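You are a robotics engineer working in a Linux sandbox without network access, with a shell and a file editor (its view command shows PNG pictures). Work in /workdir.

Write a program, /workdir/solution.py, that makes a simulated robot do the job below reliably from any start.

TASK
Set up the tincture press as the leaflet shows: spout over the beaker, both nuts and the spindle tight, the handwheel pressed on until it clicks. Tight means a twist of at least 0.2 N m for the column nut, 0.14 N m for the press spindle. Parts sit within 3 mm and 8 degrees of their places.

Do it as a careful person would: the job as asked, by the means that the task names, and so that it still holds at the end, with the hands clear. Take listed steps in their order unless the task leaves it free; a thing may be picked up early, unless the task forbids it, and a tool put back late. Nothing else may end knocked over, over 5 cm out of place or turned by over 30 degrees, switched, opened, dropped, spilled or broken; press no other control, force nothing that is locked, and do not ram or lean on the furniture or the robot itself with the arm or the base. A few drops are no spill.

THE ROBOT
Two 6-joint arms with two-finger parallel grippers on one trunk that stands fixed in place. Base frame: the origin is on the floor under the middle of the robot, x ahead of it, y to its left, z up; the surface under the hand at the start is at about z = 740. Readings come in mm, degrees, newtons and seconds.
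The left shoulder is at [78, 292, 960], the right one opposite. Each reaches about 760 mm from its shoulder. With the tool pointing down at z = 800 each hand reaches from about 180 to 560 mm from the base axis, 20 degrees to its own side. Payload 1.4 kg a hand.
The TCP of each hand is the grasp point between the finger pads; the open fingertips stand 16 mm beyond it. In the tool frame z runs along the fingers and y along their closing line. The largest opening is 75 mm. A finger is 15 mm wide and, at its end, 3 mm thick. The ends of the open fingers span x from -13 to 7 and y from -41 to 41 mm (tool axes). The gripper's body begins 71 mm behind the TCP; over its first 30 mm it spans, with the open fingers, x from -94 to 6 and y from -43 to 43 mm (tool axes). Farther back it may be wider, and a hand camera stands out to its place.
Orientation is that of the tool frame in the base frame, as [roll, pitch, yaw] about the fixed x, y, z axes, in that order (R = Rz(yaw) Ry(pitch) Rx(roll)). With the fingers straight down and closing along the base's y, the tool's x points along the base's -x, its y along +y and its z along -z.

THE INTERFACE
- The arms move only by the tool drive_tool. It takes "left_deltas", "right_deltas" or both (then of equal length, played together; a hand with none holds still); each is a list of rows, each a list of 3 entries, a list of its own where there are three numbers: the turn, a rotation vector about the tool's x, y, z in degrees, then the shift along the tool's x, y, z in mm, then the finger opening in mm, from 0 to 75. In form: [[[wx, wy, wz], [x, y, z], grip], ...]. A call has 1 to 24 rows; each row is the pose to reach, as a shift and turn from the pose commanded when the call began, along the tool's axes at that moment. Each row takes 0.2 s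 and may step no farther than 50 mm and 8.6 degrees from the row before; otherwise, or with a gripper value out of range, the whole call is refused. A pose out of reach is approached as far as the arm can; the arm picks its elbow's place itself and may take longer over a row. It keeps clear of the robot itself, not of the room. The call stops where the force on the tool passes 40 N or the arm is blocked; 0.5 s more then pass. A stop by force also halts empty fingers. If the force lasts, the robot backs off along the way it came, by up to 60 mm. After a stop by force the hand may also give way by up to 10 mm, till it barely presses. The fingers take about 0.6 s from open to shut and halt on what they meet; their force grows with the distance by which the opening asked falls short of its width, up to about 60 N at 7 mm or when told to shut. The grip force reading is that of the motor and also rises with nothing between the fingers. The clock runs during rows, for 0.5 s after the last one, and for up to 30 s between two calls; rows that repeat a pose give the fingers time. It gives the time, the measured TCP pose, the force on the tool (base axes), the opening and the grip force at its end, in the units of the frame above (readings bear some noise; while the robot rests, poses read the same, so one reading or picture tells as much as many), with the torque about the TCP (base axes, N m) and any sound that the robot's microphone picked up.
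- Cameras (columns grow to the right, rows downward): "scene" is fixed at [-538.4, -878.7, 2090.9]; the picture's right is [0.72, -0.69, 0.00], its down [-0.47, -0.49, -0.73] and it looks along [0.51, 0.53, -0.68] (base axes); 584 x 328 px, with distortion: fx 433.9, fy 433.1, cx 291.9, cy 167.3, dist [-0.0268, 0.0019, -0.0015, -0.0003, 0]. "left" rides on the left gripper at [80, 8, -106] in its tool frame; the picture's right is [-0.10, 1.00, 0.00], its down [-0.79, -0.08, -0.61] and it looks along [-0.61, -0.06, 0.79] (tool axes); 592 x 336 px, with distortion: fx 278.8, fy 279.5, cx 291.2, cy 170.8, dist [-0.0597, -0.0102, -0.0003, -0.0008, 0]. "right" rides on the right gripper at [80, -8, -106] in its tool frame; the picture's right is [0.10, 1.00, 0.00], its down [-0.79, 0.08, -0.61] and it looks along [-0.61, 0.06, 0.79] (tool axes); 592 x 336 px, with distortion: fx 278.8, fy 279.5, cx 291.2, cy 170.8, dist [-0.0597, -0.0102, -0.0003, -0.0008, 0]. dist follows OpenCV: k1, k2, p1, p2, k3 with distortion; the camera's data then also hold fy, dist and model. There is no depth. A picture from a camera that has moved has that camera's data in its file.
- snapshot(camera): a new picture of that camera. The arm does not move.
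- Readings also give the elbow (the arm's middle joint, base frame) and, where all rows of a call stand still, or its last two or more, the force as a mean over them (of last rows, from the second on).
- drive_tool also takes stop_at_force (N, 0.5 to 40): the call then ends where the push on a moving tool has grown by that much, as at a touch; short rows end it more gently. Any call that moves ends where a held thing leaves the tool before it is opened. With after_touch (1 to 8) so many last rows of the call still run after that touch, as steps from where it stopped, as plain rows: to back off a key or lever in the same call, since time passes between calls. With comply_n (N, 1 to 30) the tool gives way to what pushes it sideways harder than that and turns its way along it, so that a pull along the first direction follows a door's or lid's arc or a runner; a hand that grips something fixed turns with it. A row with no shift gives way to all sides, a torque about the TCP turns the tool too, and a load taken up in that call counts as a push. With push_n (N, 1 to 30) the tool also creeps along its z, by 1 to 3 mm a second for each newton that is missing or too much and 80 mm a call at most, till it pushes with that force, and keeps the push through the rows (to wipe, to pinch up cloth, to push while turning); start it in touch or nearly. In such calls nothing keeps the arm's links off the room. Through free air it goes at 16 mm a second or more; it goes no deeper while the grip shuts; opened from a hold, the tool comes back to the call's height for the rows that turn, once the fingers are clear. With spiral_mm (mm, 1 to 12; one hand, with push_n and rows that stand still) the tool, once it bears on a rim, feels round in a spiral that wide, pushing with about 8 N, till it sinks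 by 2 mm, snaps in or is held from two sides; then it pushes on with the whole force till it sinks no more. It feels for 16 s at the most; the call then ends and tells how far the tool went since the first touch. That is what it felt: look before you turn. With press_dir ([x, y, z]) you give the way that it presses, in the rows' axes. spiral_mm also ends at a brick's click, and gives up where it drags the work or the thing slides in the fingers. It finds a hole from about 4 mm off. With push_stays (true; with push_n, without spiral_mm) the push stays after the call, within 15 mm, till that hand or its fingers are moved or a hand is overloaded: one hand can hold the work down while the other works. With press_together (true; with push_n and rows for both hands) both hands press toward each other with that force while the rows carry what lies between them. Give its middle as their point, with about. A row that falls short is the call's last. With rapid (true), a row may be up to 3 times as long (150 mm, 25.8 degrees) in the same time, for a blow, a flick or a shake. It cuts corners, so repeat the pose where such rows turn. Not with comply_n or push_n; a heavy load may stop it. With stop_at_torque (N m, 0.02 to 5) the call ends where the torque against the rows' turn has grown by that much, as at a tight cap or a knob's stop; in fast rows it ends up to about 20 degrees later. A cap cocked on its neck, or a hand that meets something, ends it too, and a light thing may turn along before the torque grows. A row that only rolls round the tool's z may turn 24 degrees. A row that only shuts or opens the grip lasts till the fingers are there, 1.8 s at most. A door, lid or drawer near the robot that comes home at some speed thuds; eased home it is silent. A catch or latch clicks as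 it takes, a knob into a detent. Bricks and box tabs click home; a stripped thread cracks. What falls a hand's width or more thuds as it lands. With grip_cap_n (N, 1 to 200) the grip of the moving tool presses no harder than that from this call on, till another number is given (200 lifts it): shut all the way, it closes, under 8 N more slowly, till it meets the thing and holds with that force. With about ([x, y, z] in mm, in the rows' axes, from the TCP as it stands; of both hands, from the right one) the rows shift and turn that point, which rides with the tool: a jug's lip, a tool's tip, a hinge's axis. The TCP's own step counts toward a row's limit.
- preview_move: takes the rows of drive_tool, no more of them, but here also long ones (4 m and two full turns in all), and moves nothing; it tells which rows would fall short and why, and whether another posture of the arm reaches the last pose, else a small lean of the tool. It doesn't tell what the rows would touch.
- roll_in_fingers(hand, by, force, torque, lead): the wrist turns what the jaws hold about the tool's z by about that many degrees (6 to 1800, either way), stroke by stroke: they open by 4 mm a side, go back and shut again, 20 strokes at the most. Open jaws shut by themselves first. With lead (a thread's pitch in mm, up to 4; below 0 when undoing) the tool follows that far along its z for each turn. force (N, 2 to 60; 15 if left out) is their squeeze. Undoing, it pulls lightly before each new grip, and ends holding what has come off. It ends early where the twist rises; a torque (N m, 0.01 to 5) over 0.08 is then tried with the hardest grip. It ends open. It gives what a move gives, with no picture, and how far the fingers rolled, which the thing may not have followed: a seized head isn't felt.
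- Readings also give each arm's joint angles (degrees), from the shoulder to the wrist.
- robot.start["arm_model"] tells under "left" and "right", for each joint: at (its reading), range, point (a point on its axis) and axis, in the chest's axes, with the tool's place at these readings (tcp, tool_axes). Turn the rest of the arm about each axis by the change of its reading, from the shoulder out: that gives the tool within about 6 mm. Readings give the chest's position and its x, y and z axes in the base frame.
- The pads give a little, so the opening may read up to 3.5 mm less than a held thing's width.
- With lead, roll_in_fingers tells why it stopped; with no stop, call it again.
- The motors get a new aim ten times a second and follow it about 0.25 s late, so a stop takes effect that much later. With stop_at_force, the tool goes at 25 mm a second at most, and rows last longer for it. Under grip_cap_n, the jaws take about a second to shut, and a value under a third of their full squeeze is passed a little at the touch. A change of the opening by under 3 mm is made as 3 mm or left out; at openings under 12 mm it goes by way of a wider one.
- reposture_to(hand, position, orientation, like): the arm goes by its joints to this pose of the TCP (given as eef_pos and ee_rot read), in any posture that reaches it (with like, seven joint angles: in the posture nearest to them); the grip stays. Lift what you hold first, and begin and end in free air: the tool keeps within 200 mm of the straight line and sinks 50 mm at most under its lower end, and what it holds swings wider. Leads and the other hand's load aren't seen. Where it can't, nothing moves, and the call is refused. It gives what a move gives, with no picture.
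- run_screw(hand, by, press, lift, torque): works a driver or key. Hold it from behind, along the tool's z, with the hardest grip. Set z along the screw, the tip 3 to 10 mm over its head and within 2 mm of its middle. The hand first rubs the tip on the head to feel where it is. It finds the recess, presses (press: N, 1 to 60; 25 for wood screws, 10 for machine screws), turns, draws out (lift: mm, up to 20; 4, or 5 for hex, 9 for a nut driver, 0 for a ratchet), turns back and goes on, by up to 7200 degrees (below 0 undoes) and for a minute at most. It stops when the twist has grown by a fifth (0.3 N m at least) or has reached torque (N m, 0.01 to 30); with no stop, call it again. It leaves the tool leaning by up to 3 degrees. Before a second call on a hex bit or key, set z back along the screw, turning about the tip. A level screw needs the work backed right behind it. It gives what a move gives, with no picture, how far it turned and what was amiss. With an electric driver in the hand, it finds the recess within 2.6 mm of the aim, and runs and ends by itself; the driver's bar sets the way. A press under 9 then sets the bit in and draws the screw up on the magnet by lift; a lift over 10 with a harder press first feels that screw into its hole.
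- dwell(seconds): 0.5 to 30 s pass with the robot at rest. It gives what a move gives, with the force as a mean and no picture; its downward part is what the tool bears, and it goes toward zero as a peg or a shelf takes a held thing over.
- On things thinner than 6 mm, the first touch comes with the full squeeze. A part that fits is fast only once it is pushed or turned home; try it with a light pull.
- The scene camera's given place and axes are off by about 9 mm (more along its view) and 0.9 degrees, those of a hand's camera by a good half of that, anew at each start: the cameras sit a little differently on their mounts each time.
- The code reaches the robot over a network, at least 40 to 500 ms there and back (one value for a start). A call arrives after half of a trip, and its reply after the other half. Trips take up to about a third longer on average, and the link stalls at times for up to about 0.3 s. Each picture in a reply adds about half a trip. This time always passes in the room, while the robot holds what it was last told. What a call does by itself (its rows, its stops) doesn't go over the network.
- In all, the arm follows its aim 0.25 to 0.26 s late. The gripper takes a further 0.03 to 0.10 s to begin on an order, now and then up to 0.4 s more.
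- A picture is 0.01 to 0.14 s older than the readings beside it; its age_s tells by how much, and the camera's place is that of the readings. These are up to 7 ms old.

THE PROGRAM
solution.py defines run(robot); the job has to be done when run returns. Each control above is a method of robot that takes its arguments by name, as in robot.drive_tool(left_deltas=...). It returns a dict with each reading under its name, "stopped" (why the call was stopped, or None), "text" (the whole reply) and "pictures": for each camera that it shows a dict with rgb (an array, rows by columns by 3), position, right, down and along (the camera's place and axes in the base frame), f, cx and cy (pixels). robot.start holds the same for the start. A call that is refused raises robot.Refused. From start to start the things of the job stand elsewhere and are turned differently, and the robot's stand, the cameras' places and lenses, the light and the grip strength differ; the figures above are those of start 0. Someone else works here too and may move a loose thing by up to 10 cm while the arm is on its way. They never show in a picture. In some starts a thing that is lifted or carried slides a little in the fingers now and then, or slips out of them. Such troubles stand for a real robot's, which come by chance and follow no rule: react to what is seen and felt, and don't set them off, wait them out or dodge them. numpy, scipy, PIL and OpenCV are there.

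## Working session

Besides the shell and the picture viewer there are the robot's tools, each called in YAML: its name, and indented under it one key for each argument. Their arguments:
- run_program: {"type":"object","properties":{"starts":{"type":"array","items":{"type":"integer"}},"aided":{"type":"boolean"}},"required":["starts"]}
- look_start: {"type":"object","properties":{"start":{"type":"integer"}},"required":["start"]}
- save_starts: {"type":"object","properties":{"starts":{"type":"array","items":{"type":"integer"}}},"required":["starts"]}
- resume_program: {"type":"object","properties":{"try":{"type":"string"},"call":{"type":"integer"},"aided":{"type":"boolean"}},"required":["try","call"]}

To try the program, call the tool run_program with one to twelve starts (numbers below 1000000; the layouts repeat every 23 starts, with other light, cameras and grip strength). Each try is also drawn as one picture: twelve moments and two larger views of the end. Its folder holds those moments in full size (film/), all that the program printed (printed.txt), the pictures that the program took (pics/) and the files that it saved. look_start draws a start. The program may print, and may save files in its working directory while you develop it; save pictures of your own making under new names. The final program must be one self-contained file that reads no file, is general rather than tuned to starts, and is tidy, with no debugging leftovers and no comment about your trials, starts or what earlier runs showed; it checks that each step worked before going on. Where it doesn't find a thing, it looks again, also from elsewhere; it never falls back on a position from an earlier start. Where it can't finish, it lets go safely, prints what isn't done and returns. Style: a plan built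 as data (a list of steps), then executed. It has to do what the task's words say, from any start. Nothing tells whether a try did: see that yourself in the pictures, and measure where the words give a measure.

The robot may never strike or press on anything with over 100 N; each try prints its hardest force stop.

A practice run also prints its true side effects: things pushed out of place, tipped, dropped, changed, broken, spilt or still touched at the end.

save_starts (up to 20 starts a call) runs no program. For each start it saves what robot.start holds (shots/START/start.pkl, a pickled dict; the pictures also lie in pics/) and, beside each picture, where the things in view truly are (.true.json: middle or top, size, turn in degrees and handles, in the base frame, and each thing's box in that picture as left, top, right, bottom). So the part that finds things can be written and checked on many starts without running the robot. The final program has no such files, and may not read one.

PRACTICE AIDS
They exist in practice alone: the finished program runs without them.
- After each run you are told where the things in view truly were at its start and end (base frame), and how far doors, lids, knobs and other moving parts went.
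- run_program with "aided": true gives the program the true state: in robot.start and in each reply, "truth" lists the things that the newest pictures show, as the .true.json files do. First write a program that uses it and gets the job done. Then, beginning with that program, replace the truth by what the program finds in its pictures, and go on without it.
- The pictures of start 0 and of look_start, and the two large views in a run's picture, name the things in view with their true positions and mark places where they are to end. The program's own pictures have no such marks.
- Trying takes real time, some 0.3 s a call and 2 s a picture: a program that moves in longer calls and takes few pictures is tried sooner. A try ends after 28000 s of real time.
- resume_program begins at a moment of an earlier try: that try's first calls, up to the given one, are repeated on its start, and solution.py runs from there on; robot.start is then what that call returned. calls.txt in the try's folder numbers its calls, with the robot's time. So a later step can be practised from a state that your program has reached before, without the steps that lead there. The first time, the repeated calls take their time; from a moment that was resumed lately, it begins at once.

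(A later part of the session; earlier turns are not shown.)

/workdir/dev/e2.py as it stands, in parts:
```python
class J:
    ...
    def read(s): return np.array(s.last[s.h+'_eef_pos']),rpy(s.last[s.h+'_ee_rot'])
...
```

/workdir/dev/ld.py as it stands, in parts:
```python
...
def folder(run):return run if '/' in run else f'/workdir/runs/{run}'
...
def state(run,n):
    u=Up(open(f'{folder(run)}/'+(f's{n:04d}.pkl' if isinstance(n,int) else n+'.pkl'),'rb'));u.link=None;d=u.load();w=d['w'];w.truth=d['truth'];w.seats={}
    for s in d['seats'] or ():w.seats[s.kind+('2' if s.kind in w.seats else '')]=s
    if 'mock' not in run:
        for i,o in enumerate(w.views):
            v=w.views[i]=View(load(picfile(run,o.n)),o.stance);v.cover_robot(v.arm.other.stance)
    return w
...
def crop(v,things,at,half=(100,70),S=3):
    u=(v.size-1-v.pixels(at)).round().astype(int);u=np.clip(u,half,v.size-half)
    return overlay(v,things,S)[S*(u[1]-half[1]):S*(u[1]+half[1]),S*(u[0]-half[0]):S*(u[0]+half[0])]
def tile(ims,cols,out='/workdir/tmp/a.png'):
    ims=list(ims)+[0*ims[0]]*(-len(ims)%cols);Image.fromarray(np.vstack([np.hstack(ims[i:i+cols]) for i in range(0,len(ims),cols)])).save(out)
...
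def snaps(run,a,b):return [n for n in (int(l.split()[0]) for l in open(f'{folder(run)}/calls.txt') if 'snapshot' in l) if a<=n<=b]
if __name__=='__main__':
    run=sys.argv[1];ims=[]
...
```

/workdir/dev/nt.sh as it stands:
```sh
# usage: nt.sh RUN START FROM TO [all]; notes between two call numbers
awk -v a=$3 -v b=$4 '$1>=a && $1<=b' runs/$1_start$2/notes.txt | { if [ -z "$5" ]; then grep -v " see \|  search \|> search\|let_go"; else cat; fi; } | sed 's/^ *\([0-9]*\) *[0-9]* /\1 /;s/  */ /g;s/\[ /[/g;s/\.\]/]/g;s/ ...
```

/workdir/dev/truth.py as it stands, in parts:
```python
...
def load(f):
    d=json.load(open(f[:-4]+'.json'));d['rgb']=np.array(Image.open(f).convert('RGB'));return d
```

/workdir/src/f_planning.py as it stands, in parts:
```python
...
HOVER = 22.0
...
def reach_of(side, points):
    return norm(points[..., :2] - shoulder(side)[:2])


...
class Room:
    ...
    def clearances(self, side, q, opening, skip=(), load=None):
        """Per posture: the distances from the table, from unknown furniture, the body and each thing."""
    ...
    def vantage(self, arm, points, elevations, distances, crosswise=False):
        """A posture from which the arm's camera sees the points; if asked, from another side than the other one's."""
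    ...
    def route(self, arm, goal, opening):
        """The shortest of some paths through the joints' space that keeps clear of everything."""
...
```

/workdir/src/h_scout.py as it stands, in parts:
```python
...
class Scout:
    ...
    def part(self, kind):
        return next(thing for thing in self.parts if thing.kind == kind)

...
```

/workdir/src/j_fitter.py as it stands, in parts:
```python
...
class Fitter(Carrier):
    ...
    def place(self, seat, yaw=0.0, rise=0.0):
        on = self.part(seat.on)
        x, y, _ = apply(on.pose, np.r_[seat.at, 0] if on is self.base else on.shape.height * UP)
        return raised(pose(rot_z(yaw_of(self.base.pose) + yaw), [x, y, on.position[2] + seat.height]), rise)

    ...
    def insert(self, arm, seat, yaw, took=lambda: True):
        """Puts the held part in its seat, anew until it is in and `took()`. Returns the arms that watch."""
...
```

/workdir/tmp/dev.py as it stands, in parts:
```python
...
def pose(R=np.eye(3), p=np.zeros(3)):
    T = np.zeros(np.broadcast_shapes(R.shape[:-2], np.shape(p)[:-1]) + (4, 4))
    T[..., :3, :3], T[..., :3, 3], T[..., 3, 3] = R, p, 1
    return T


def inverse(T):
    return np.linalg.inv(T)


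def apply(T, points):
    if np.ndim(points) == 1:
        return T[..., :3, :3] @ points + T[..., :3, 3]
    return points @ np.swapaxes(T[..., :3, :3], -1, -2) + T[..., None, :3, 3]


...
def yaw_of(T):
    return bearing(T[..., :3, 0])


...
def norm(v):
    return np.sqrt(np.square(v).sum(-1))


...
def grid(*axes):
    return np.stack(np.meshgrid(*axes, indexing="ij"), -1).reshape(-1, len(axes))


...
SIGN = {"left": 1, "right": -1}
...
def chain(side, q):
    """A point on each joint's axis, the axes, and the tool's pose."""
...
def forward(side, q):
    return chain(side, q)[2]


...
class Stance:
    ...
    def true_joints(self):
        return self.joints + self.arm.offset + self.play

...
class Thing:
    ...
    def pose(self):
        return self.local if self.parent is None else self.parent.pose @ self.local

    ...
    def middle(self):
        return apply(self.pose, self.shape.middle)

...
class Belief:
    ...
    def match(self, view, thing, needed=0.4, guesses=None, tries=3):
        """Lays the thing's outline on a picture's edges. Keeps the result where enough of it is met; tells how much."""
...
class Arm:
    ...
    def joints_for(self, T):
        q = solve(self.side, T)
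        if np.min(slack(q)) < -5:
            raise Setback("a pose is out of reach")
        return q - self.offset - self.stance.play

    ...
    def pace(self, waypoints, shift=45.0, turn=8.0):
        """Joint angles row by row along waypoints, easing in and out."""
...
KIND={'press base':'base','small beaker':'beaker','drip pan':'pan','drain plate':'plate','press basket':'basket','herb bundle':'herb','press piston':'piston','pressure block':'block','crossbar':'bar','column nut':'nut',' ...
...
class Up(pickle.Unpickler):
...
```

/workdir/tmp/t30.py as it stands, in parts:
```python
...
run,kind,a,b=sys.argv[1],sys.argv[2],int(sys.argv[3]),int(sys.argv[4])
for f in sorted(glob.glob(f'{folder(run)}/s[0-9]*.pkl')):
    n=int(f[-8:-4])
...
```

```bash
cd /workdir && for a in "2 60 70" "2 255 266" "7 115 125" "18 82 110" "3 120 146" "7 380 390"; do set -- $a; echo "== $1"; sh dev/nt.sh 020 $1 $2 $3 all; done
```

```text
== 2
61 see l
61 search beaker (.) .
61 > search True beaker s0.51 e[-4 0 0] z20 t0/0
61 > confirm True beaker s0.51 e[-4 0 0] z20 t0/0
61 grasp L beaker [-2 -2 35]p10
63 see l beaker s0.47 e[-4 1 0] z20 t0/0
69 see l beaker s0.60 e[-4 0 0] z20 t0/0
69 SETBACK the hand did not get to the beaker ['stack', 'fetch', 'take', 'grasp']
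69 recover
== 2
255 see l beaker s0.33 e[3 7 0] z20 t0/0
256 take beaker .
258 see l
258 search beaker (.) .
258 > search True beaker s0.41 e[-3 0 0] z20 t0/0
258 > confirm True beaker s0.41 e[-3 0 0] z20 t0/0
258 grasp L beaker [-2 -2 35]p10
260 see l beaker s0.51 e[-3 0 0] z20 t0/0
265 see l beaker s0.69 e[-3 0 0] z20 t0/0
265 SETBACK the hand did not get to the beaker ['stack', 'fetch', 'take', 'grasp']
265 recover
== 7
117 see r
117 search beaker (.) .
117 > search True beaker s0.41 e[-8 -3 0] z20 t0/0
117 > confirm True beaker s0.41 e[-8 -3 0] z20 t0/0
117 grasp R beaker [1 4 34]p0
119 see r beaker s0.46 e[-8 -3 0] z20 t0/0
124 see r beaker s0.49 e[-8 -3 0] z20 t0/0
124 SETBACK the hand did not get to the beaker ['stack', 'fetch', 'take', 'grasp']
124 recover
== 18
83 see r
83 search beaker (.) .
83 > search True beaker s0.77 e[-1 -7 0] z20 t0/0
83 > confirm True beaker s0.77 e[-1 -7 0] z20 t0/0
83 grasp R beaker [-6 2 35]p40
85 see r beaker s0.70 e[-2 -6 0] z20 t0/0
91 see r beaker s0.68 e[-2 -6 0] z20 t0/0
91 SETBACK the hand did not get to the beaker ['stack', 'fetch', 'take', 'grasp']
91 recover
95 take beaker .
97 see r
97 search beaker (.) .
97 > search True beaker s0.73 e[-3 -5 0] z20 t0/0
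97 > confirm True beaker s0.73 e[-3 -5 0] z20 t0/0
97 grasp R beaker [-6 2 35]p40
99 see r beaker s0.69 e[-3 -6 0] z20 t0/0
102 see r beaker s0.70 e[-3 -6 0] z20 t0/0
105 see r beaker s0.73 e[-2 -4 2] z58 t1/0
105 > grasp True local[19.8 -0.9 32.3] open39.4 pitch40 beaker s0.73 e[-2 -4 2] z58 t1/0
105 insert R beaker 150.0
108 # drive_tool the left wrist leant on something, up to 10 N | stops so far: 1 | stopped in row 13 (left hand): the arm was blocked (forearm on the robot's body); the c
108 SETBACK stopped in row 13 (left hand): the arm was blocked (forearm on the robot's body); the commanded pose is now the measured one ['stack', 'insert', 'watch', 'rea
108 recover
109 # drive_tool stops so far: 1
110 # drive_tool stops so far: 1
== 3
121 see l r base s0.72 e[6 -7 1] z102 t0/0 y-2 beaker s0.81 e[5 -7 1] z40 t2/0
121 > stack rel[0 -0.1 0.6] tilt0.5 yaw67 beaker s0.81 e[5 -7 1] z40 t1/0
121 DONE 2 beaker
121 STEP 3 set the drip pan in the steel ring, its spout over the beaker
121 take pan .
124 see l
124 search pan (.) .
124 > search True pan s0.54 e[5 -1 0] z11 t0/0 y-3
124 > confirm True pan s0.54 e[5 -1 0] z11 t0/0 y-3
124 grasp L pan [-37 7 24]p10
125 # drive_tool the left forearm leant on something, up to 13 N
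126 see l pan s0.47 e[5 -1 0] z11 t0/0 y-3
127 # drive_tool the left forearm leant on something, up to 11 N
128 # drive_tool the left forearm leant on something, up to 10 N
130 # drive_tool the left forearm leant on something, up to 9 N
131 SETBACK something holds the arm back ['stack', 'fetch', 'take', 'grasp', 'settle']
131 recover
135 take pan .
137 see l
137 search pan (.) .
137 > search True pan s0.38 e[8 1 0] z11 t0/0 y-1
137 > confirm True pan s0.38 e[8 1 0] z11 t0/0 y-1
137 grasp L pan [-37 7 24]p10
138 # drive_tool the left forearm leant on something, up to 6 N
139 see l pan s0.57 e[9 0 0] z11 t0/0 y-3
140 # drive_tool the left forearm leant on something, up to 6 N
141 # drive_tool the left forearm leant on something, up to 8 N
143 # drive_tool the left forearm leant on something, up to 9 N
145 see l pan s0.32 e[-1 4 0] z11 t0/0 y-9
145 SETBACK the hand did not get to the pan ['stack', 'fetch', 'take', 'grasp']
145 recover
== 7
382 see r
382 search plate (.) .
382 > search True plate s0.57 e[0 -3 0] z5 t0/0
382 > confirm False plate s0.57 e[0 -3 0] z5 t0/0
384 see r
384 search plate (.) .
384 > search True plate s0.74 e[1 -2 0] z5 t0/0
384 > confirm True plate s0.74 e[1 -2 0] z5 t0/0
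384 grasp R plate [-3 3 20]p25
386 see r plate s0.62 e[0 -4 0] z5 t0/0
389 see r plate s0.61 e[1 -4 0] z5 t0/0
389 SETBACK the hand did not get to the plate ['stack', 'fetch', 'take', 'grasp']
389 recover
```

```bash
cd /workdir && cat > tmp/t31.py <<'E'
import sys;sys.path.insert(0,'/workdir/dev')
from ld import *
for s,kind,ns in [(2,'beaker',(63,69)),(2,'beaker',(260,265)),(7,'beaker',(119,124)),(18,'beaker',(85,91)),(7,'plate',(386,389)),(3,'pan',(126,139,145))]:
  for n in ns:
    w=state(f'020_start{s}',n);a=w.views[0].arm;t=w.part(kind)
    D=inverse(t.pose)@a.pose
    tr=[x for x in w.truth if KIND[x['name']]==kind][0]
    print(s,n,a.side,'hand in part',D[:3,3],'part',t.position,'yaw',round(yaw_of(t.pose)),'true',tr['centre'],'q',a.joints,'lag',a.aim+a.sag-a.joints,'play',a.stance.play)
E
python tmp/t31.py
```

```text
2 63 left hand in part [ 8.01  5.99 55.65] part [ 310.66 -172.11  740.  ] yaw 0 true [315.0, -173.0, 760.0] q [ 54.49  62.41  53.14  59.    80.28 108.61] lag [ 1.06  1.12 -0.3  -0.41 -1.11  0.83] play [-0.09 -0.13 -0.11  0.03  0.4   0.1 ]
2 69 left hand in part [-7.14  1.2  28.16] part [ 310.7  -172.51  740.  ] yaw 0 true [315.0, -173.0, 760.0] q [ 55.89  64.53  55.13  55.34  80.12 109.43] lag [-0.19  0.37 -0.42  0.34 -0.04 -0.15] play [ 0.12 -0.11 -0.    0.12  0.48 -0.1 ]
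2 260 left hand in part [-1.18 -1.97 59.55] part [ 303.94 -169.7   740.  ] yaw 0 true [307.0, -170.0, 760.0] q [ 55.79  63.65  50.02  61.3   79.11 101.38] lag [ 0.12  1.64 -0.13 -0.11  0.46  0.53] play [ 0.04 -0.09 -0.08 -0.07  0.06  0.19]
2 265 left hand in part [-5.93 -0.66 32.47] part [ 304.18 -169.83  740.01] yaw 0 true [307.0, -170.0, 760.0] q [ 56.02  65.9   51.58  58.28  79.43 101.78] lag [-0.08  0.14 -0.59  0.23 -0.04 -0.05] play [ 0.2  -0.12  0.1  -0.02 -0.04  0.17]
7 119 right hand in part [ 1.99 -1.26 65.6 ] part [ 265.31 -618.92  740.  ] yaw -45 true [273.0, -616.0, 760.0] q [-63.19  33.12 102.61  41.62  90.83  80.42] lag [ 0.72  2.48  0.31 -0.59 -0.    1.04] play [-0.12  0.16 -0.    0.15 -0.18 -0.55]
7 124 right hand in part [-2.97  3.65 30.34] part [ 265.47 -619.13  740.  ] yaw -45 true [273.0, -616.0, 760.0] q [-62.59  37.63 103.88  37.42  90.95  80.7 ] lag [ 0.04  0.18 -0.46  0.44  0.    0.07] play [ 0.09  0.25  0.26 -0.06  0.47 -0.4 ]
18 85 right hand in part [-13.75   0.36  58.34] part [ 690.41 -384.    740.  ] yaw 0 true [692.0, -378.0, 760.0] q [-5.35 64.26 54.19 21.52 96.98  5.03] lag [ 0.17  0.89  0.13 -1.14 -0.32 -0.39] play [-0.17  0.06  0.04  0.05 -0.08  0.06]
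18 91 right hand in part [-10.41   3.14  24.5 ] part [ 690.2  -383.94  740.  ] yaw 0 true [692.0, -378.0, 760.0] q [-5.3  69.92 50.01 21.37 96.54  4.89] lag [-0.02  0.25 -0.04 -0.03  0.01  0.  ] play [-0.05  0.07  0.09  0.15 -0.11  0.04]
7 386 right hand in part [-5.97 11.21 45.37] part [ 601.41 -264.69  740.  ] yaw 15 true [601.0, -261.0, 745.0] q [  7.13  57.11  65.54  35.82 105.02  34.75] lag [-0.31  1.71 -1.39 -0.24 -0.18 -0.28] play [ 0.12 -0.15 -0.14  0.01 -0.17  0.02]
7 389 right hand in part [-1.62  4.42 24.15] part [ 601.58 -264.92  740.  ] yaw 15 true [601.0, -261.0, 745.0] q [  6.45  60.63  63.61  34.16 104.89  34.38] lag [-0.03  0.32 -0.17  0.06  0.09  0.06] play [ 0.1  -0.11 -0.08  0.01 -0.18  0.02]
3 126 left hand in part [-61.93  18.31  63.7 ] part [317.05 155.07 740.01] yaw 159 true [316.0, 167.0, 751.0] q [ 41.95  29.16 114.74  34.03 103.9  -75.05] lag [ 0.86  2.96  2.18  1.78  0.4  -0.5 ] play [ 0.25  0.09  0.29  0.21 -0.07 -0.12]
3 139 left hand in part [-47.66   7.34  50.6 ] part [311.47 165.6  740.  ] yaw 158 true [307.0, 176.0, 751.0] q [ 41.11  29.46 118.1   34.81 103.6  -74.43] lag [ 0.59  0.91  1.4   0.25 -0.71 -0.13] play [-0.16  0.14  0.26 -0.15  0.56 -0.05]
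3 145 left hand in part [-46.95   3.65  26.33] part [311.51 165.57 740.  ] yaw 158 true [317.0, 172.0, 751.0] q [ 40.62  32.81 119.72  29.93 103.78 -76.63] lag [ 0.27 -0.09  0.72 -0.21  0.    0.15] play [-0.08  0.47  0.23 -0.25  0.65 -0.1 ]
```

```bash
cd /workdir && cat > tmp/t32.py <<'E'
import sys;sys.path.insert(0,'/workdir/dev')
from ld import *
import re
for s in (0,1,2,3,4,5,7,9,10,11,18,20):
    run=f'020_start{s}';L=open(f'{folder(run)}/notes.txt').read().split('\n');out=[]
    for i,l in enumerate(L):
        m=re.match(r'\s*(\d+)\s+\d+\s+grasp (.) (\w+) \[(.*?)\]',l)
        if m:
            sees=[int(x.split()[0]) for x in L[i+1:i+9] if ' see ' in x][:2]
            if len(sees)<2:continue
            u=Up(open(f'{folder(run)}/s{sees[1]:04d}.pkl','rb'));u.link=None;w=u.load()['w'];a=w.arms[m[2]=='R']
            d=sees[1]-sees[0]
            if d>2:out.append((m[2],round(reach_of(a.side,a.pose[:3,3])),d,np.round((a.joints-a.aim)[1:4],1).tolist()))
    print(s,' '.join(f'{a}{r}/{d}{"" if d==6 else str(x).replace(" ","")}' for a,r,d,x in sorted(out)))
E
python tmp/t32.py
```

```text
0 L302/3[0.2,-0.3,0.2] L320/3[0.1,0.6,-0.4] L343/3[-0.1,0.3,-0.1] L347/3[0.1,0.3,0.1] L347/3[0.2,0.2,-0.0] L349/3[0.3,-0.2,0.1] L359/3[0.4,-0.1,0.1] L402/3[0.5,-0.5,0.3] R364/3[0.4,0.2,-0.2]
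1 L273/3[0.5,0.0,0.1] L275/3[0.3,0.0,0.3] L341/3[0.6,0.1,-0.1] L368/3[0.4,-0.3,0.2] L516/3[0.6,-0.3,0.2]
2 L379/3[-1.7,1.8,-1.0] L380/3[0.0,0.6,-0.2] L381/3[0.0,0.5,-0.3] L382/3[0.1,0.5,-0.2] L393/3[-0.1,0.5,-0.2] L433/3[0.0,0.8,-0.3] L467/3[-0.3,1.0,-0.6] L527/5[0.0,1.0,-0.3] L530/3[0.0,0.8,-0.4] L531/6 L535/3[-0.2,1.0,-0.5] R448/3[0.2,0.3,-0.0]
3 L332/6 L339/3[0.2,-0.4,-0.0] L465/3[0.4,0.0,-0.0] L481/3[0.1,0.3,-0.2] L564/3[0.3,-0.0,0.1] R266/3[0.3,0.0,0.0] R277/3[0.2,-0.1,0.3] R277/3[0.3,-0.1,0.2] R278/3[0.1,-0.2,0.1] R341/3[0.2,0.2,-0.0] R385/3[0.1,0.2,0.1] R447/3[0.4,-0.2,0.5] R447/3[0.4,-0.0,0.3] R456/3[0.1,0.1,-0.0] R599/3[0.4,0.1,0.3]
4 L477/3[0.0,0.5,0.1] L510/3[0.4,-0.6,0.4] L518/3[0.1,0.4,-0.1] R283/5[0.4,0.2,0.0] R537/3[0.1,-0.4,0.4] R654/3[0.3,-0.7,0.5]
5 L294/3[0.2,0.5,-0.3] L300/3[0.2,-0.3,0.2] L378/3[0.1,0.2,-0.1] L478/3[0.4,0.1,-0.1] L492/3[0.3,-0.2,0.2]
7 R341/3[-0.0,0.2,-0.1] R376/3[-0.1,0.5,-0.3] R376/5[0.1,0.6,-0.5] R377/3[0.1,0.4,-0.3] R381/3[-0.1,0.5,-0.2] R465/3[0.1,0.4,-0.1] R487/3[-0.1,0.1,-0.1] R500/3[0.1,0.4,-0.1] R540/3[-0.3,0.1,0.1] R541/3[-0.0,0.3,0.1] R581/3[0.2,0.0,0.1] R641/3[0.3,-0.1,0.4]
9 L401/3[0.5,-0.1,-0.0] L425/3[0.0,0.2,0.0] L435/3[0.5,-0.3,0.3] L519/3[0.1,-0.6,0.4] R355/5[0.3,0.4,-0.1] R390/3[0.3,0.3,0.0] R398/3[-0.1,0.5,-0.2]
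10 L269/3[-0.8,1.2,-0.8] L300/3[0.1,-0.2,0.3] L307/3[0.5,0.2,-0.1] L350/3[0.2,0.5,-0.2] L381/3[0.4,-0.1,0.1] L409/3[0.4,0.3,-0.2] L459/3[0.5,-0.3,0.2] L465/3[0.4,-0.5,0.3] L501/3[0.4,-0.4,0.4] L516/3[0.2,0.1,-0.0] L540/3[0.0,0.2,0.1] R292/5[0.4,0.6,-0.4] R325/5[0.0,0.1,0.1] R353/3[0.4,0.1,-0.1] R382/3[0.2,0.1,0.1] R434/3[0.4,0.2,-0.1] R504/3[0.7,-0.4,0.2]
11 R320/5[0.2,0.4,-0.0] R631/3[0.3,-0.3,0.4]
18 L287/5[0.3,0.4,-0.3] L510/3[-0.0,0.3,-0.2] L516/3[0.5,0.4,-0.4] R332/5[0.4,0.1,0.0] R381/3[0.1,-0.0,0.0] R625/6 R629/3[-0.2,0.2,-0.1]
20 L280/3[0.0,0.1,0.1] L308/3[0.1,0.2,-0.2] L343/3[0.2,0.1,0.1] L367/3[0.4,0.2,-0.2] L385/3[0.3,0.0,0.1] L386/3[0.3,-0.1,0.2] L386/3[0.4,0.0,0.0] L387/3[0.4,0.1,0.0] L421/3[0.1,0.1,0.0] L429/3[0.2,-0.0,0.1] L456/3[0.4,-0.1,0.2] L495/3[-0.6,1.1,-0.9] L513/3[0.2,0.2,-0.1] L550/3[0.2,-0.4,0.3] L626/3[0.0,0.5,-0.1] R564/3[0.4,-0.3,0.3]
```

```bash
cd /workdir && cat > tmp/t33.py <<'E'
import sys;sys.path.insert(0,'/workdir/dev')
from ld import *
w=state('020_start3',126);a=w.arms[0]
q=a.stance.true_joints();print(q,chain('left',q)[0].round(),a.pose[:3,3])
print([t.kind for t in w.things]);print(w.room.clearances('left',q[None],a.opening))
print([(t.kind,t.middle.round()) for t in w.things if t.kind in('base','pan')], yaw_of(w.base.pose), apply(w.base.pose,np.array([[72,22,205],[-72,22,205.]])))
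b=w.arms[1];print('other',b.joints,chain('right',b.joints)[0].round(),b.pose[:3,3])
w=state('020_start18',105);print(w.arms[0].joints,w.arms[1].joints,w.base.middle,yaw_of(w.base.pose))
w=state('020_start18',114) if os.path.exists(folder('020_start18')+'/s0114.pkl') else None
E
python tmp/t33.py; sh dev/nt.sh 020 18 105 125 all | cut -c1-330; ls runs/020_start18 | grep "s01[01]"; ls runs/020_start18/film runs/020_start3/pics | head -20
```

```text
[ 42.29  27.36 116.01  31.37  99.73 -83.7 ] [[  60.  300.  960.]
 [  75.  287.  960.]
 [ 165.  205. 1194.]
 [ 308.   74. 1034.]
 [ 313.   70.  960.]
 [ 313.   70.  960.]] [368.32 115.78 803.7 ]
['block', 'plate', 'herb', 'wheel', 'piston', 'base', 'rest', 'pan', 'bar', 'basket', 'nut', 'nut', 'spindle', 'beaker']
[[45.48 84.12 89.51 40.   40.   40.   40.   40.    2.75 40.   28.99 40.   40.   40.   40.   40.   40.  ]]
[('base', array([414., -39., 843.])), ('pan', array([321., 166., 751.]))] -10.63809034512613 [[488.63 -30.04 945.15]
 [347.11  -3.46 945.19]]
other [-20.13 -15.1  105.62  78.26  87.07   0.36] [[  60. -300.  960.]
 [  79. -307.  960.]
 [  14. -283. 1215.]
 [ 245. -368. 1273.]
 [ 258. -373. 1200.]
 [ 258. -373. 1200.]] [ 246.47 -368.49 1030.4 ]
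[-21.49 -13.59 103.62  81.16  87.39  -1.97] [ -4.03  62.    53.86  25.19 102.27  11.73] [360.77 -39.68 842.41] -74.44143425875846
105 see r beaker s0.73 e[-2 -4 2] z58 t1/0
105 > grasp True local[19.8 -0.9 32.3] open39.4 pitch40 beaker s0.73 e[-2 -4 2] z58 t1/0
105 insert R beaker 150.0
108 # drive_tool the left wrist leant on something, up to 10 N | stops so far: 1 | stopped in row 13 (left hand): the arm was blocked (forearm on the robot's body); the c
108 SETBACK stopped in row 13 (left hand): the arm was blocked (forearm on the robot's body); the commanded pose is now the measured one ['stack', 'insert', 'watch', 'rea
108 recover
109 # drive_tool stops so far: 1
110 # drive_tool stops so far: 1
111 # drive_tool stops so far: 1
111 set_down R  .
112 # drive_tool stops so far: 1
113 # drive_tool stops so far: 1
114 see r beaker s0.65 e[3 -5 1] z51 t1/1
115 # drive_tool stops so far: 1
116 # drive_tool stops so far: 1
116 let_go R - [388 -232 740]p180 .
117 # drive_tool stops so far: 1
118 # drive_tool stops so far: 1
119 see r beaker s0.70 e[3 -4 0] z20 t0/0
119 take beaker .
120 # drive_tool stops so far: 1
121 see r
121 search beaker (.) .
121 > search True beaker s0.51 e[3 -5 0] z20 t0/0
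121 > confirm True beaker s0.51 e[3 -5 0] z20 t0/0
121 grasp R beaker [-1 4 34]p0
122 # drive_tool stops so far: 1
123 see r beaker s0.57 e[3 -4 0] z20 t0/0
124 # drive_tool stops so far: 1
125 # drive_tool stops so far: 1
s0102.pkl
s0105.pkl
s0114.pkl
s0119.pkl
runs/020_start18/film:
00_0s.png
01_45s.png
02_69s.png
03_95s.png
04_123s.png
05_160s.png
06_209s.png
07_267s.png
08_342s.png
09_432s.png
10_540s.png
11_658s.png

runs/020_start3/pics:
000_left.json
000_left.png
000_right.json
000_right.png
000_scene.json
```

```bash
cd /workdir && ls runs/020_start3/film; sed -n '122,146p' runs/020_start3/calls.txt | awk '{printf "%s:%s ",$1,$2}'; sed -n '105,112p' runs/020_start18/calls.txt | awk '{printf "%s:%s ",$1,$2}'; grep -h "leant\|blocked" runs/0[12]*_start*/notes.txt | sed 's/^ *[0-9]* *[0-9]* *# drive_tool //; s/, up to.*N//; s/stops so far: [0-9]*//; s/row [0-9]*//' | cut -c1-110 | sort | uniq -c | sort -rn | head -20; grep -c "leant" runs/020_start*/notes.txt
```

```text
00_0s.png
01_42s.png
02_87s.png
03_113s.png
04_162s.png
05_205s.png
06_306s.png
07_384s.png
08_536s.png
09_662s.png
10_865s.png
11_914s.png
122:198.9 123:203.3 124:203.4 125:205.5 126:205.5 127:207.9 128:211.2 129:212.0 130:215.4 131:216.2 132:217.2 133:218.5 134:220.5 135:221.5 136:223.0 137:223.1 138:225.1 139:225.1 140:227.1 141:230.6 142:231.4 143:234.8 144:235.6 145:235.6 146:236.7 105:227.2 106:237.6 107:241.0 108:244.6 109:245.9 110:247.2 111:249.7 112:253.2      23 the right forearm leant on something
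      9 the left forearm leant on something
      1 the left wrist leant on something |  | stopped in  (left hand): the arm was blocked (forearm on the robot's bo
      1 FAILED wheel stopped in  (left hand): the arm was blocked; the commanded pose is now the measured one 1684.1
      1 <run_path>.Setback: stopped in  (left hand): the arm was blocked; the commanded pose is now the measured one
      1  108  245 SETBACK stopped in  (left hand): the arm was blocked (forearm on the robot's body); the commanded po
      1   # 719 drive_tool  | stopped in  (left hand): the arm was blocked; the commanded pose is now the measured one
runs/020_start0/notes.txt:0
runs/020_start1/notes.txt:0
runs/020_start10/notes.txt:0
runs/020_start11/notes.txt:0
runs/020_start18/notes.txt:1
runs/020_start2/notes.txt:0
runs/020_start20/notes.txt:0
runs/020_start3/notes.txt:8
runs/020_start4/notes.txt:0
runs/020_start5/notes.txt:0
runs/020_start7/notes.txt:0
runs/020_start9/notes.txt:23
```

```bash
cd /workdir && grep -n "leant" runs/020_start9/notes.txt | awk '{print $2,$3,$(NF-1)}' | tr '\n' ';'; python - <<'E'
from PIL import Image
a=Image.open('/workdir/runs/020_start3/film/05_205s.png');print(a.size)
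E
```

```text
104 215 7;107 220 5;110 223 5;113 228 7;116 234 6;119 239 4;134 262 7;137 268 8;140 273 5;149 287 5;152 292 9;155 297 6;158 303 5;167 316 6;170 321 9;173 326 6;176 332 4;182 340 6;185 346 12;188 351 7;194 360 7;197 365 11;200 370 7;(640, 400)
```

View /workdir/runs/020_start3/film/05_205s.png

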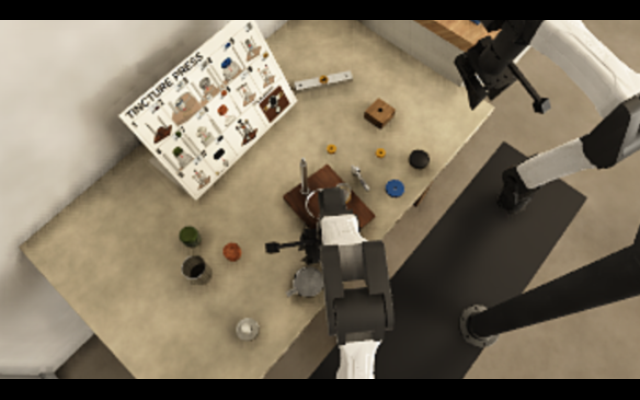

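```bash
cd /workdir && cat > tmp/t33.py <<'E'
import sys;sys.path.insert(0,'/workdir/dev')
from ld import *
def rep(run,n,k,tag=''):
    u=Up(open(f'{folder(run)}/s{n:04d}.pkl','rb'));u.link=None;w=u.load()['w'];a=w.arms[k]
    q=a.stance.true_joints();P,A,T=chain(a.side,q);s=SIGN[a.side]
    x=s*A[4];y=A[3];F=pose(np.c_[x,y,np.cross(x,y)],P[4])
    tops=apply(w.base.pose,np.array([[72,22,205],[-72,22,205.]]));loc=apply(inverse(F),tops);i=norm(loc).argmin()
    return loc[i],apply(inverse(T),tops[i]),F[2,:3],q,w
if __name__=='__main__':
  for run,ns,k in [('020_start3',(126,139,145),0),('020_start9',(109,112,115,118,121,136,151,169,187,199),1)]:
    for n in ns:
        try:print(run,n,*rep(run,n,k)[:4])
        except FileNotFoundError:pass
  # all states: nearest approach without leaning
  rows=[]
  for d in sorted(glob.glob('/workdir/runs/020_start*')):
    if d.endswith(('start3','start9')):continue
    for f in sorted(glob.glob(d+'/s[0-9]*.pkl'))[::3]:
        n=int(f[-8:-4])
        u=Up(open(f,'rb'));u.link=None;w=u.load()['w']
        if w.base not in w.things:continue
        for a in w.arms:
            q=a.stance.true_joints();P,A,T=chain(a.side,q);s=SIGN[a.side]
            x=s*A[4];y=A[3];F=pose(np.c_[x,y,np.cross(x,y)],P[4])
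            loc=apply(inverse(F)@w.base.pose,np.array([[72,22,205],[-72,22,205.]]));i=norm(loc).argmin()
            if norm(loc[i])<110:rows.append((d[-7:],n,*loc[i].round()))
  print(len(rows));print(rows[::max(1,len(rows)//25)])
E
python tmp/t33.py
```

```text
020_start3 126 [ 72.45 -31.26 -21.55] [ -86.19   68.23 -150.34] [0.09 0.   1.  ] [ 42.29  27.36 116.01  31.37  99.73 -83.7 ]
020_start3 139 [ 88.03 -40.92  -3.32] [ -95.38   82.34 -170.22] [0.02 0.   1.  ] [ 40.99  27.67 119.42  31.72 100.12 -82.94]
020_start3 145 [ 90.39 -43.8   21.86] [ -90.58   86.79 -195.72] [0.02 0.   1.  ] [ 40.58  31.41 121.    26.71 100.42 -85.18]
020_start9 109 [ 65.6   14.98 -24.84] [ -41.22   70.77 -154.94] [0.21 0.   0.98] [ 42.65  50.08  77.36  40.71 125.86  70.11]
020_start9 112 [ 65.45  14.93 -24.49] [ -41.29   70.55 -155.25] [0.21 0.   0.98] [ 42.65  50.12  77.38  40.54 125.97  70.18]
020_start9 115 [ 64.83  14.74 -24.55] [ -41.4    69.84 -154.55] [0.21 0.   0.98] [ 42.67  50.17  77.4   40.07 124.79  70.19]
020_start9 118 [ 65.75  14.21 -24.96] [ -41.9    70.69 -154.19] [0.19 0.   0.98] [ 42.72  50.15  76.93  41.76 125.4   70.1 ]
020_start9 121 [ 64.97  13.62 -25.06] [ -42.14   69.83 -153.84] [0.21 0.   0.98] [ 42.78  50.16  77.12  40.82 125.58  69.97]
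020_start9 136 [ 63.94  14.57 -24.51] [ -41.52   69.02 -154.86] [0.22 0.   0.98] [ 42.68  50.33  77.07  40.17 125.62  69.84]
020_start9 151 [ 64.81  17.73 -22.42] [ -40.69   70.3  -158.32] [0.2  0.   0.98] [ 42.34  50.56  76.94  40.75 125.44  69.75]
020_start9 169 [ 65.54  14.16 -24.4 ] [ -42.12   70.41 -154.88] [0.2  0.   0.98] [ 42.72  50.16  77.28  40.78 126.01  70.04]
020_start9 187 [ 62.98  15.46 -24.09] [ -40.5    68.24 -155.43] [0.22 0.   0.98] [ 42.58  50.51  76.91  39.78 125.    70.13]
020_start9 199 [ 62.63  16.39 -23.61] [ -39.84   68.08 -156.46] [0.22 0.   0.97] [ 42.48  50.62  76.85  39.59 125.2   70.17]
61
[('_start0', 105, np.float64(55.0), np.float64(17.0), np.float64(-77.0)), ('_start0', 123, np.float64(58.0), np.float64(22.0), np.float64(-53.0)), ('_start0', 232, np.float64(-5.0), np.float64(70.0), np.float64(-56.0)), ('_start1', 318, np.float64(-69.0), np.float64(-13.0), np.float64(-36.0)), ('_start1', 363, np.float64(47.0), np.float64(-40.0), np.float64(-77.0)), ('start10', 375, np.float64(-26.0), np.float64(-90.0), np.float64(18.0)), ('start10', 399, np.float64(17.0), np.float64(-78.0), np.float64(-44.0)), ('start10', 498, np.float64(-58.0), np.float64(29.0), np.float64(-87.0)), ('start10', 553, np.float64(-64.0), np.float64(35.0), np.float64(-73.0)), ('start10', 574, np.float64(-58.0), np.float64(31.0), np.float64(-76.0)), ('start18', 62, np.float64(-32.0), np.float64(79.0), np.float64(-23.0)), ('start18', 144, np.float64(54.0), np.float64(53.0), np.float64(-13.0)), ('start18', 165, np.float64(76.0), np.float64(-60.0), np.float64(-28.0)), ('start18', 188, np.float64(25.0), np.float64(-71.0), np.float64(-71.0)), ('start18', 268, np.float64(-60.0), np.float64(51.0), np.float64(-56.0)), ('_start2', 353, np.float64(-36.0), np.float64(-82.0), np.float64(-49.0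)), ('_start2', 442, np.float64(60.0), np.float64(25.0), np.float64(-77.0)), ('start20', 137, np.float64(77.0), np.float64(9.0), np.float64(-65.0)), ('start20', 276, np.float64(27.0), np.float64(-49.0), np.float64(-72.0)), ('_start4', 66, np.float64(25.0), np.float64(87.0), np.float64(-26.0)), ('_start4', 90, np.float64(16.0), np.float64(73.0), np.float64(-79.0)), ('_start4', 144, np.float64(-22.0), np.float64(-73.0), np.float64(-35.0)), ('_start4', 191, np.float64(-69.0), np.float64(2.0), np.float64(-38.0)), ('_start4', 227, np.float64(-77.0), np.float64(50.0), np.float64(5.0)), ('_start5', 150, np.float64(43.0), np.float64(35.0), np.float64(-64.0)), ('_start5', 168, np.float64(42.0), np.float64(37.0), np.float64(-59.0)), ('_start7', 182, np.float64(-36.0), np.float64(80.0), np.float64(10.0)), ('_start7', 199, np.float64(-29.0), np.float64(76.0), np.float64(8.0)), ('_start7', 219, np.float64(40.0), np.float64(-34.0), np.float64(-64.0)), ('_start7', 282, np.float64(45.0), np.float64(85.0), np.float64(-30.0)), ('_start7', 438, np.float64(-20.0), np.float64(-71.0), np.float64(-76.0))]
```

```bash
cd /workdir && cat > tmp/t34.py <<'E'
import sys;sys.path.insert(0,'/workdir/dev')
from ld import *
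w=state('020_start18',105);seat=w.seats['beaker'];L,R=w.arms;th=seat.thing
T=w.place(seat,150,seat.entry+HOVER)@inverse(th.local);R.stance.joints=R.joints_for(T)
print('R',R.joints,chain('right',R.joints)[0].round())
points = apply(w.place(seat, 0, seat.entry + np.array([-12.0, -4, 4, 12, 20])), np.array(seat.marks))
q=w.room.vantage(L,points.reshape(-1,3),[15,28,42],[260,320,390,480],crosswise=True)
print(q,chain('left',q)[0].round(),forward('left',q)[:3,3]);path=w.room.route(L,q,0);print(path)
rows=np.array(L.pace(path));print(len(rows))
for r in rows[-8:]:print(r.round(),chain('left',r)[0][3:5].round().tolist(),forward('left',r)[:3,3].round(),w.room.clearances('left',r[None],0)[0,:3])
E
python tmp/t34.py
```

```text
R [ 42.36   8.99 141.67 -10.21  83.13 -10.32] [[  60. -300.  960.]
 [  75. -287.  960.]
 [ 105. -259. 1221.]
 [ 233. -143. 1037.]
 [ 267. -111.  980.]
 [ 267. -111.  980.]]
[ 30.92  -6.64 139.4   12.93  78.36 -16.48] [[  60.  300.  960.]
 [  77.  290.  960.]
 [  51.  305. 1222.]
 [ 240.  192. 1100.]
 [ 276.  171. 1039.]
 [ 276.  171. 1039.]] [315.14 122.33 878.4 ]
[[-20.22 -14.47 103.96  79.43  89.99   0.08]
 [-20.22 -14.47 103.96  79.43  89.99   0.08]
 [ 30.92  -6.64 139.4   12.93  78.36 -16.48]
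 [ 30.92  -6.64 139.4   12.93  78.36 -16.48]]
11
[ -2. -12. 116.  56.  86.  -6.] [[278.0, 308.0, 1214.0], [303.0, 309.0, 1144.0]] [317. 302. 973.] [211.7  105.27  43.56]
[  3. -11. 120.  49.  85.  -7.] [[281.0, 289.0, 1196.0], [308.0, 287.0, 1127.0]] [328. 276. 956.] [198.83 105.33  53.56]
[  8. -10. 124.  43.  84.  -9.] [[280.0, 269.0, 1177.0], [310.0, 265.0, 1110.0]] [335. 249. 940.] [182.92 105.39  62.55]
[ 13.  -9. 127.  36.  82. -11.] [[276.0, 249.0, 1160.0], [308.0, 242.0, 1093.0]] [338. 221. 925.] [167.71 105.44  70.42]
[ 18.  -9. 131.  29.  81. -12.] [[269.0, 231.0, 1142.0], [303.0, 220.0, 1077.0]] [337. 192. 911.] [153.3  105.49  63.54]
[ 23.  -8. 134.  23.  80. -14.] [[259.0, 214.0, 1125.0], [294.0, 199.0, 1061.0]] [331. 163. 897.] [139.78 105.54  52.53]
[ 28.  -7. 138.  16.  79. -16.] [[247.0, 199.0, 1108.0], [283.0, 180.0, 1046.0]] [322. 136. 884.] [127.22 105.58  42.97]
[ 31.  -7. 139.  13.  78. -16.] [[240.0, 192.0, 1100.0], [276.0, 171.0, 1039.0]] [315. 122. 878.] [121.34 105.6   38.72]
```

```bash
cd /workdir && cat >> tmp/t34.py <<'E'
print('----')
w2=state('020_start18',114);print(w2.arms[0].joints,w2.arms[1].joints)
rng=np.random.default_rng(0);seen=set()
for i in range(12):
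    T=w.place(seat,150,seat.entry+HOVER)@inverse(th.local);R.stance.joints=R.joints_for(T)+rng.normal(0,.7,6)
    q=w.room.vantage(L,points.reshape(-1,3),[15,28,42],[260,320,390,480],crosswise=True)
    if tuple(q.round()) not in seen:seen.add(tuple(q.round()));print(q,chain('left',q)[0][3:5].round().tolist(),forward('left',q)[:3,3].round(),len(L.pace(w.room.route(L,q,0))))
E
python tmp/t34.py | sed -n '/----/,$p'; ls runs/020_start18/film; python - <<'E'
from PIL import Image
import glob
a=Image.open('/workdir/runs/020_start18/film/07_267s.png');b=Image.open('/workdir/runs/020_start18/film/06_209s.png')
c=Image.new('RGB',(1280,400));c.paste(b,(0,0));c.paste(a,(640,0));c.save('/workdir/tmp/a.png')
E
```

```text
----
[-19.44 -12.73 103.24  81.42  87.98  -0.83] [  6.58  10.53 143.57  -8.97  71.42 -27.25]
[ 30.92  -6.64 139.4   12.93  78.36 -16.48] [[240.0, 192.0, 1100.0], [276.0, 171.0, 1039.0]] [315. 122. 878.] 11
[111.19   4.31 107.9   55.25 124.03  68.34] [[-45.0, 30.0, 1186.0], [-50.0, 15.0, 1114.0]] [ -2. -24. 954.] 14
[ 29.46 -12.59 143.9    6.76  75.23 -15.85] [[222.0, 208.0, 1101.0], [265.0, 184.0, 1046.0]] [318. 119. 896.] 11
[ 24.69   5.39 126.54  19.45  67.17 -35.41] [[303.0, 188.0, 1104.0], [335.0, 174.0, 1039.0]] [360. 117. 878.] 13
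00_0s.png
01_45s.png
02_69s.png
03_95s.png
04_123s.png
05_160s.png
06_209s.png
07_267s.png
08_342s.png
09_432s.png
10_540s.png
11_658s.png
```

```bash
cd /workdir && echo == 11; sh dev/nt.sh 020 11 100 136; echo == 9; sh dev/nt.sh 020 9 385 412; echo == 0; sh dev/nt.sh 020 0 135 240 | grep -v "confirm"; echo == 7; sh dev/nt.sh 020 7 285 350 | grep -v confirm
```

```text
== 11
105 > grasp True local[-4.3 0.3 32.1] open39.3 pitch1 beaker s0.63 e[-3 -3 1] z68 t3/0
105 insert R beaker 22.5
116 > touch_down rel[-0.6 -0.4 2.2] tilt0.6 yaw22 beaker s0.67 e[1 -1 0] z42 t1/4
119 > ease_down True rel[-0 0 1.5] tilt2.6 yaw22 beaker s0.88 e[1 -1 0] z41 t3/3 lag[0.2 0.8 0.8 -0.8 0.5 -0 ]
119 > insert reach401 pitch1
124 > stack rel[0.1 -0.6 0.6] tilt0.3 yaw22 beaker s0.80 e[1 0 0] z40 t0/0
124 DONE 2 beaker
124 STEP 3 set the drip pan in the steel ring, its spout over the beaker
124 take pan .
127 > confirm True pan s0.51 e[3 2 0] z11 t0/0 y-4
127 grasp R pan [31 22 23]p50
135 > grasp True local[13.6 37.5 16.6] open4.8 pitch48 pan s0.55 e[5 3 3] z38 t3/2 y-5
135 set_down R  .
135 SETBACK the arms cannot get there ['stack', 'fetch', 'set_down', 'best']
135 recover
== 9
386 > grasp True local[5.8 37 23.4] open3.2 pitch29 pan s0.61 e[10 4 0] z55 t1/1 y2
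386 set_down L  .
393 take pan .
395 > confirm True pan s0.71 e[8 4 0] z11 t0/0 y2
395 grasp L pan [-4 38 24]p30
403 > grasp True local[7 37.6 22.1] open3.2 pitch29 pan s0.75 e[10 4 0] z52 t1/1 y1
403 insert L pan 0
404 # drive_tool stopped in row 9 (left hand): the held thing left the tool; the commanded pose is now the measured one
404 SETBACK stopped in row 9 (left hand): the held thing left the tool; the commanded pose is now the measured one ['stack', 'insert', 'travel', 'run', 'drive']
404 recover
406 examine [428.3 197.6 751 ] 306.5
408 examine [330 186 751] 306.5
410 examine [470 0 750] 306.5
412 examine [470 400 750] 306.5
== 0
142 > grasp True local[-5.3 -0.1 21.3] open51.8 pitch21 plate s0.64 e[-2 -2 2] z50 t1/1
142 set_down L  .
150 take plate .
152 grasp L plate [0 3 19]p10
160 > grasp True local[-1.4 -0 20 ] open51.5 pitch10 plate s0.64 e[-1 2 1] z52 t2/0
160 set_down L  .
167 take plate .
169 grasp L plate [0 3 19]p10
177 > grasp True local[-0.9 -0.3 19.9] open51.5 pitch9 plate s0.60 e[1 2 0] z52 t2/1
177 set_down L  .
184 take plate .
186 grasp L plate [0 3 19]p10
194 > grasp True local[-1.9 -0.2 20 ] open51.5 pitch9 plate s0.61 e[1 3 0] z51 t2/1
194 set_down L  .
201 SETBACK no grip on the plate suits its seat ['stack', 'fetch']
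201 recover
203 take plate .
205 grasp L plate [0 3 19]p10
213 > grasp True local[0.4 -0.3 19.9] open51.1 pitch9 plate s0.71 e[0 3 1] z51 t3/1
213 insert L plate 15.0
226 > touch_down rel[-0.5 0.9 6.7] tilt0.6 yaw15 plate s0.68 e[2 0 -2] z80 t1/1
236 > ease_down True rel[0 -1.5 -2.2] tilt1.5 yaw15 plate s0.62 e[3 0 -3] z72 t2/4 lag[0.1 1 0.8 0.4 0.2 0 ]
236 > insert reach381 pitch10
== 7
292 > grasp True local[6.4 -0.7 50.6] open48.1 pitch13 herb s0.51 e[-4 -2 1] z64 t1/2
292 set_down R  .
299 free_up plate
299 draw_near plate
299 > plan_haul haul c5.8 R pt[0 0 10] pitch50 to[609 -235] way[]
302 drag R plate [0 0 10] [746 -207 764]p50 [608.6 -235.1 750 ]
312 > drag plate s0.71 e[5 -7 0] z5 t0/0 at[756 -211 745] yaw23
312 free_up plate
312 draw_near plate
312 > plan_haul haul c5.8 R pt[0 0 10] pitch50 to[608 -237] way[]
314 drag R plate [0 0 10] [744 -210 764]p50 [607.8 -237.3 750 ]
321 > drag plate s0.72 e[5 -6 0] z5 t0/0 at[754 -211 745] yaw22
321 SETBACK the arms cannot get there ['stack', 'fetch', 'take', 'best']
321 recover
323 take plate .
323 free_up plate
323 draw_near plate
323 > plan_haul haul c5.8 R pt[0 0 10] pitch50 to[606 -237] way[]
325 drag R plate [0 0 10] [742 -207 764]p50 [606 -236.9 750 ]
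332 > drag plate s0.76 e[5 -5 0] z5 t0/0 at[752 -210 745] yaw22
332 free_up plate
332 draw_near plate
332 > plan_haul haul c5.9 R pt[0 0 10] pitch50 to[605 -236] way[]
334 drag R plate [0 0 10] [741 -208 764]p50 [604.7 -236.3 750 ]
341 > drag plate s0.78 e[5 -5 0] z5 t0/0 at[751 -210 745] yaw23
341 free_up plate
341 draw_near plate
341 > plan_haul haul c5.8 R pt[0 0 10] pitch45 to[589 -239] way[]
343 drag R plate [0 0 10] [741 -210 764]p45 [588.6 -238.7 750 ]
347 SETBACK something holds the arm back ['stack', 'fetch', 'take', 'free_up', 'draw_near', 'haul', 'drag', 'settle']
347 recover
```

```bash
cd /workdir && sh dev/nt.sh 020 7 299 312 all; sh dev/nt.sh 020 7 347 392 | grep -v confirm;  python - <<'E'
import sys;sys.path.insert(0,'/workdir/dev')
from ld import *
ims=[]
for n in [int(f[-8:-4]) for f in sorted(glob.glob('/workdir/runs/020_start7/s03[01]*.pkl'))][:6]:
    w=state('020_start7',n);t=w.part('plate');a=w.arms[1];tips=apply(a.pose,grid([-8.,7],[0],[16]))
    print(n,'tips',(tips-t.position).round(1).tolist(),'lag',a.aim+a.sag-a.joints,a.joints)
    ims.append(crop(w.views[0],[t],t.middle,S=2))
tile(ims,3)
E
grep -h "> drag" runs/020_start*/notes.txt | grep -v base | wc -l; for s in 0 1 2 3 4 5 9 10 11 18 20; do grep -h " drag" runs/020_start$s/notes.txt | grep -v base | sed 's/^ *\([0-9]*\) *[0-9]* /'$s':\1 /;s/  */ /g' | cut -c1-110; done
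```

```text
299 see r herb s0.44 e[-3 1 0] z24 t0/0
299 free_up plate
299 draw_near plate
299 > plan_haul haul c5.8 R pt[0 0 10] pitch50 to[609 -235] way[]
302 see r
302 search plate (.) .
302 > search True plate s0.70 e[2 -3 0] z5 t0/0
302 > confirm True plate s0.70 e[2 -3 0] z5 t0/0
302 drag R plate [0 0 10] [746 -207 764]p50 [608.6 -235.1 750 ]
309 see r plate s0.25 e[-38 -8 0] z5 t0/0
312 see r plate s0.33 e[-38 -8 0] z5 t0/0
312 search plate (.) .
312 > search True plate s0.71 e[5 -7 0] z5 t0/0
312 > drag plate s0.71 e[5 -7 0] z5 t0/0 at[756 -211 745] yaw23
312 free_up plate
312 draw_near plate
312 > plan_haul haul c5.8 R pt[0 0 10] pitch50 to[608 -237] way[]
347 SETBACK something holds the arm back ['stack', 'fetch', 'take', 'free_up', 'draw_near', 'haul', 'drag', 'settle']
347 recover
351 take plate .
351 free_up plate
351 draw_near plate
351 > plan_haul haul c6.1 R pt[0 0 10] pitch50 to[601 -210] way[]
354 drag R plate [0 0 10] [741 -211 764]p50 [600.6 -210 750 ]
363 > drag plate s0.78 e[5 -4 0] z5 t0/0 at[732 -204 745] yaw30
363 free_up plate
363 draw_near plate
363 > plan_haul haul c5.7 R pt[0 0 10] pitch40 to[589 -287] way[]
366 drag R plate [0 0 10] [723 -206 765]p40 [588.7 -286.5 750 ]
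379 > drag plate s0.41 e[-14 -20 0] z5 t0/0 at[587 -281 745] yaw15
384 grasp R plate [-3 3 20]p25
389 SETBACK the hand did not get to the plate ['stack', 'fetch', 'take', 'grasp']
389 recover
302 tips [[-27.2, -13.5, 55.6], [-27.2, 1.5, 55.5]] lag [ 0.34  1.11 -1.45 -0.3  -0.31  0.51] [ 5.46 62.12 70.84 -3.59 94.65 94.02]
309 tips [[3.0, -7.9, 2.7], [2.9, 7.1, 2.6]] lag [-0.41  0.63  1.62  6.32  0.01 -1.22] [  5.52  66.77  74.34 -10.87  94.38  94.2 ]
312 tips [[3.6, -6.8, 41.2], [3.5, 8.2, 41.2]] lag [-0.06 -2.01  0.68  1.25 -0.04  0.02] [ 5.57 61.43 75.16 -6.34 94.27 94.3 ]
314 tips [[-18.1, -7.3, 69.8], [-18.2, 7.7, 69.8]] lag [-0.31  1.66 -0.26  1.27 -0.15  0.5 ] [ 5.49 61.5  70.38 -4.17 94.26 94.35]
318 tips [[1.4, -6.5, 2.7], [1.3, 8.5, 2.7]] lag [-0.41  0.74  1.44  6.37  0.32 -1.05] [  5.16  66.2   75.6  -11.46  93.86  93.87]
12
3:561 drag R bar [-72. 0. 17.8] [ 641. -407. 774.]p30 [ 530.9 -270.4 757.8]
3:568 > drag bar s0.79 e[ 0 -17 0] z11 t0/0 at[ 739. -405. 751.] yaw53
10:725 drag R bar [ 0. 0. 22.] [ 611. -328. 779.]p15 [ 524.6 -223.5 762. ]
10:738 > drag bar s0.94 e[ 9 -3 0] z11 t0/0 at[ 562. -260. 751.] yaw-86
18:209 drag L plate [ 0. 0. 10.] [759. 305. 764.]p50 [558.8 306.1 750. ]
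18:216 > drag plate s0.78 e[17 -4 0] z5 t0/0 at[769. 308. 745.] yaw0
18:218 drag L plate [ 0. 0. 10.] [758. 305. 763.]p55 [559.1 308.2 750. ]
18:233 > drag plate s0.79 e[16 -3 0] z5 t0/0 at[576. 305. 745.] yaw-24
20:485 drag R bar [-72. 0. 17.8] [ 656. -163. 774.]p30 [520.7 -97.2 757.9]
20:498 > drag bar s0.81 e[2 0 0] z11 t0/0 at[ 595. -119. 751.] yaw-11
```

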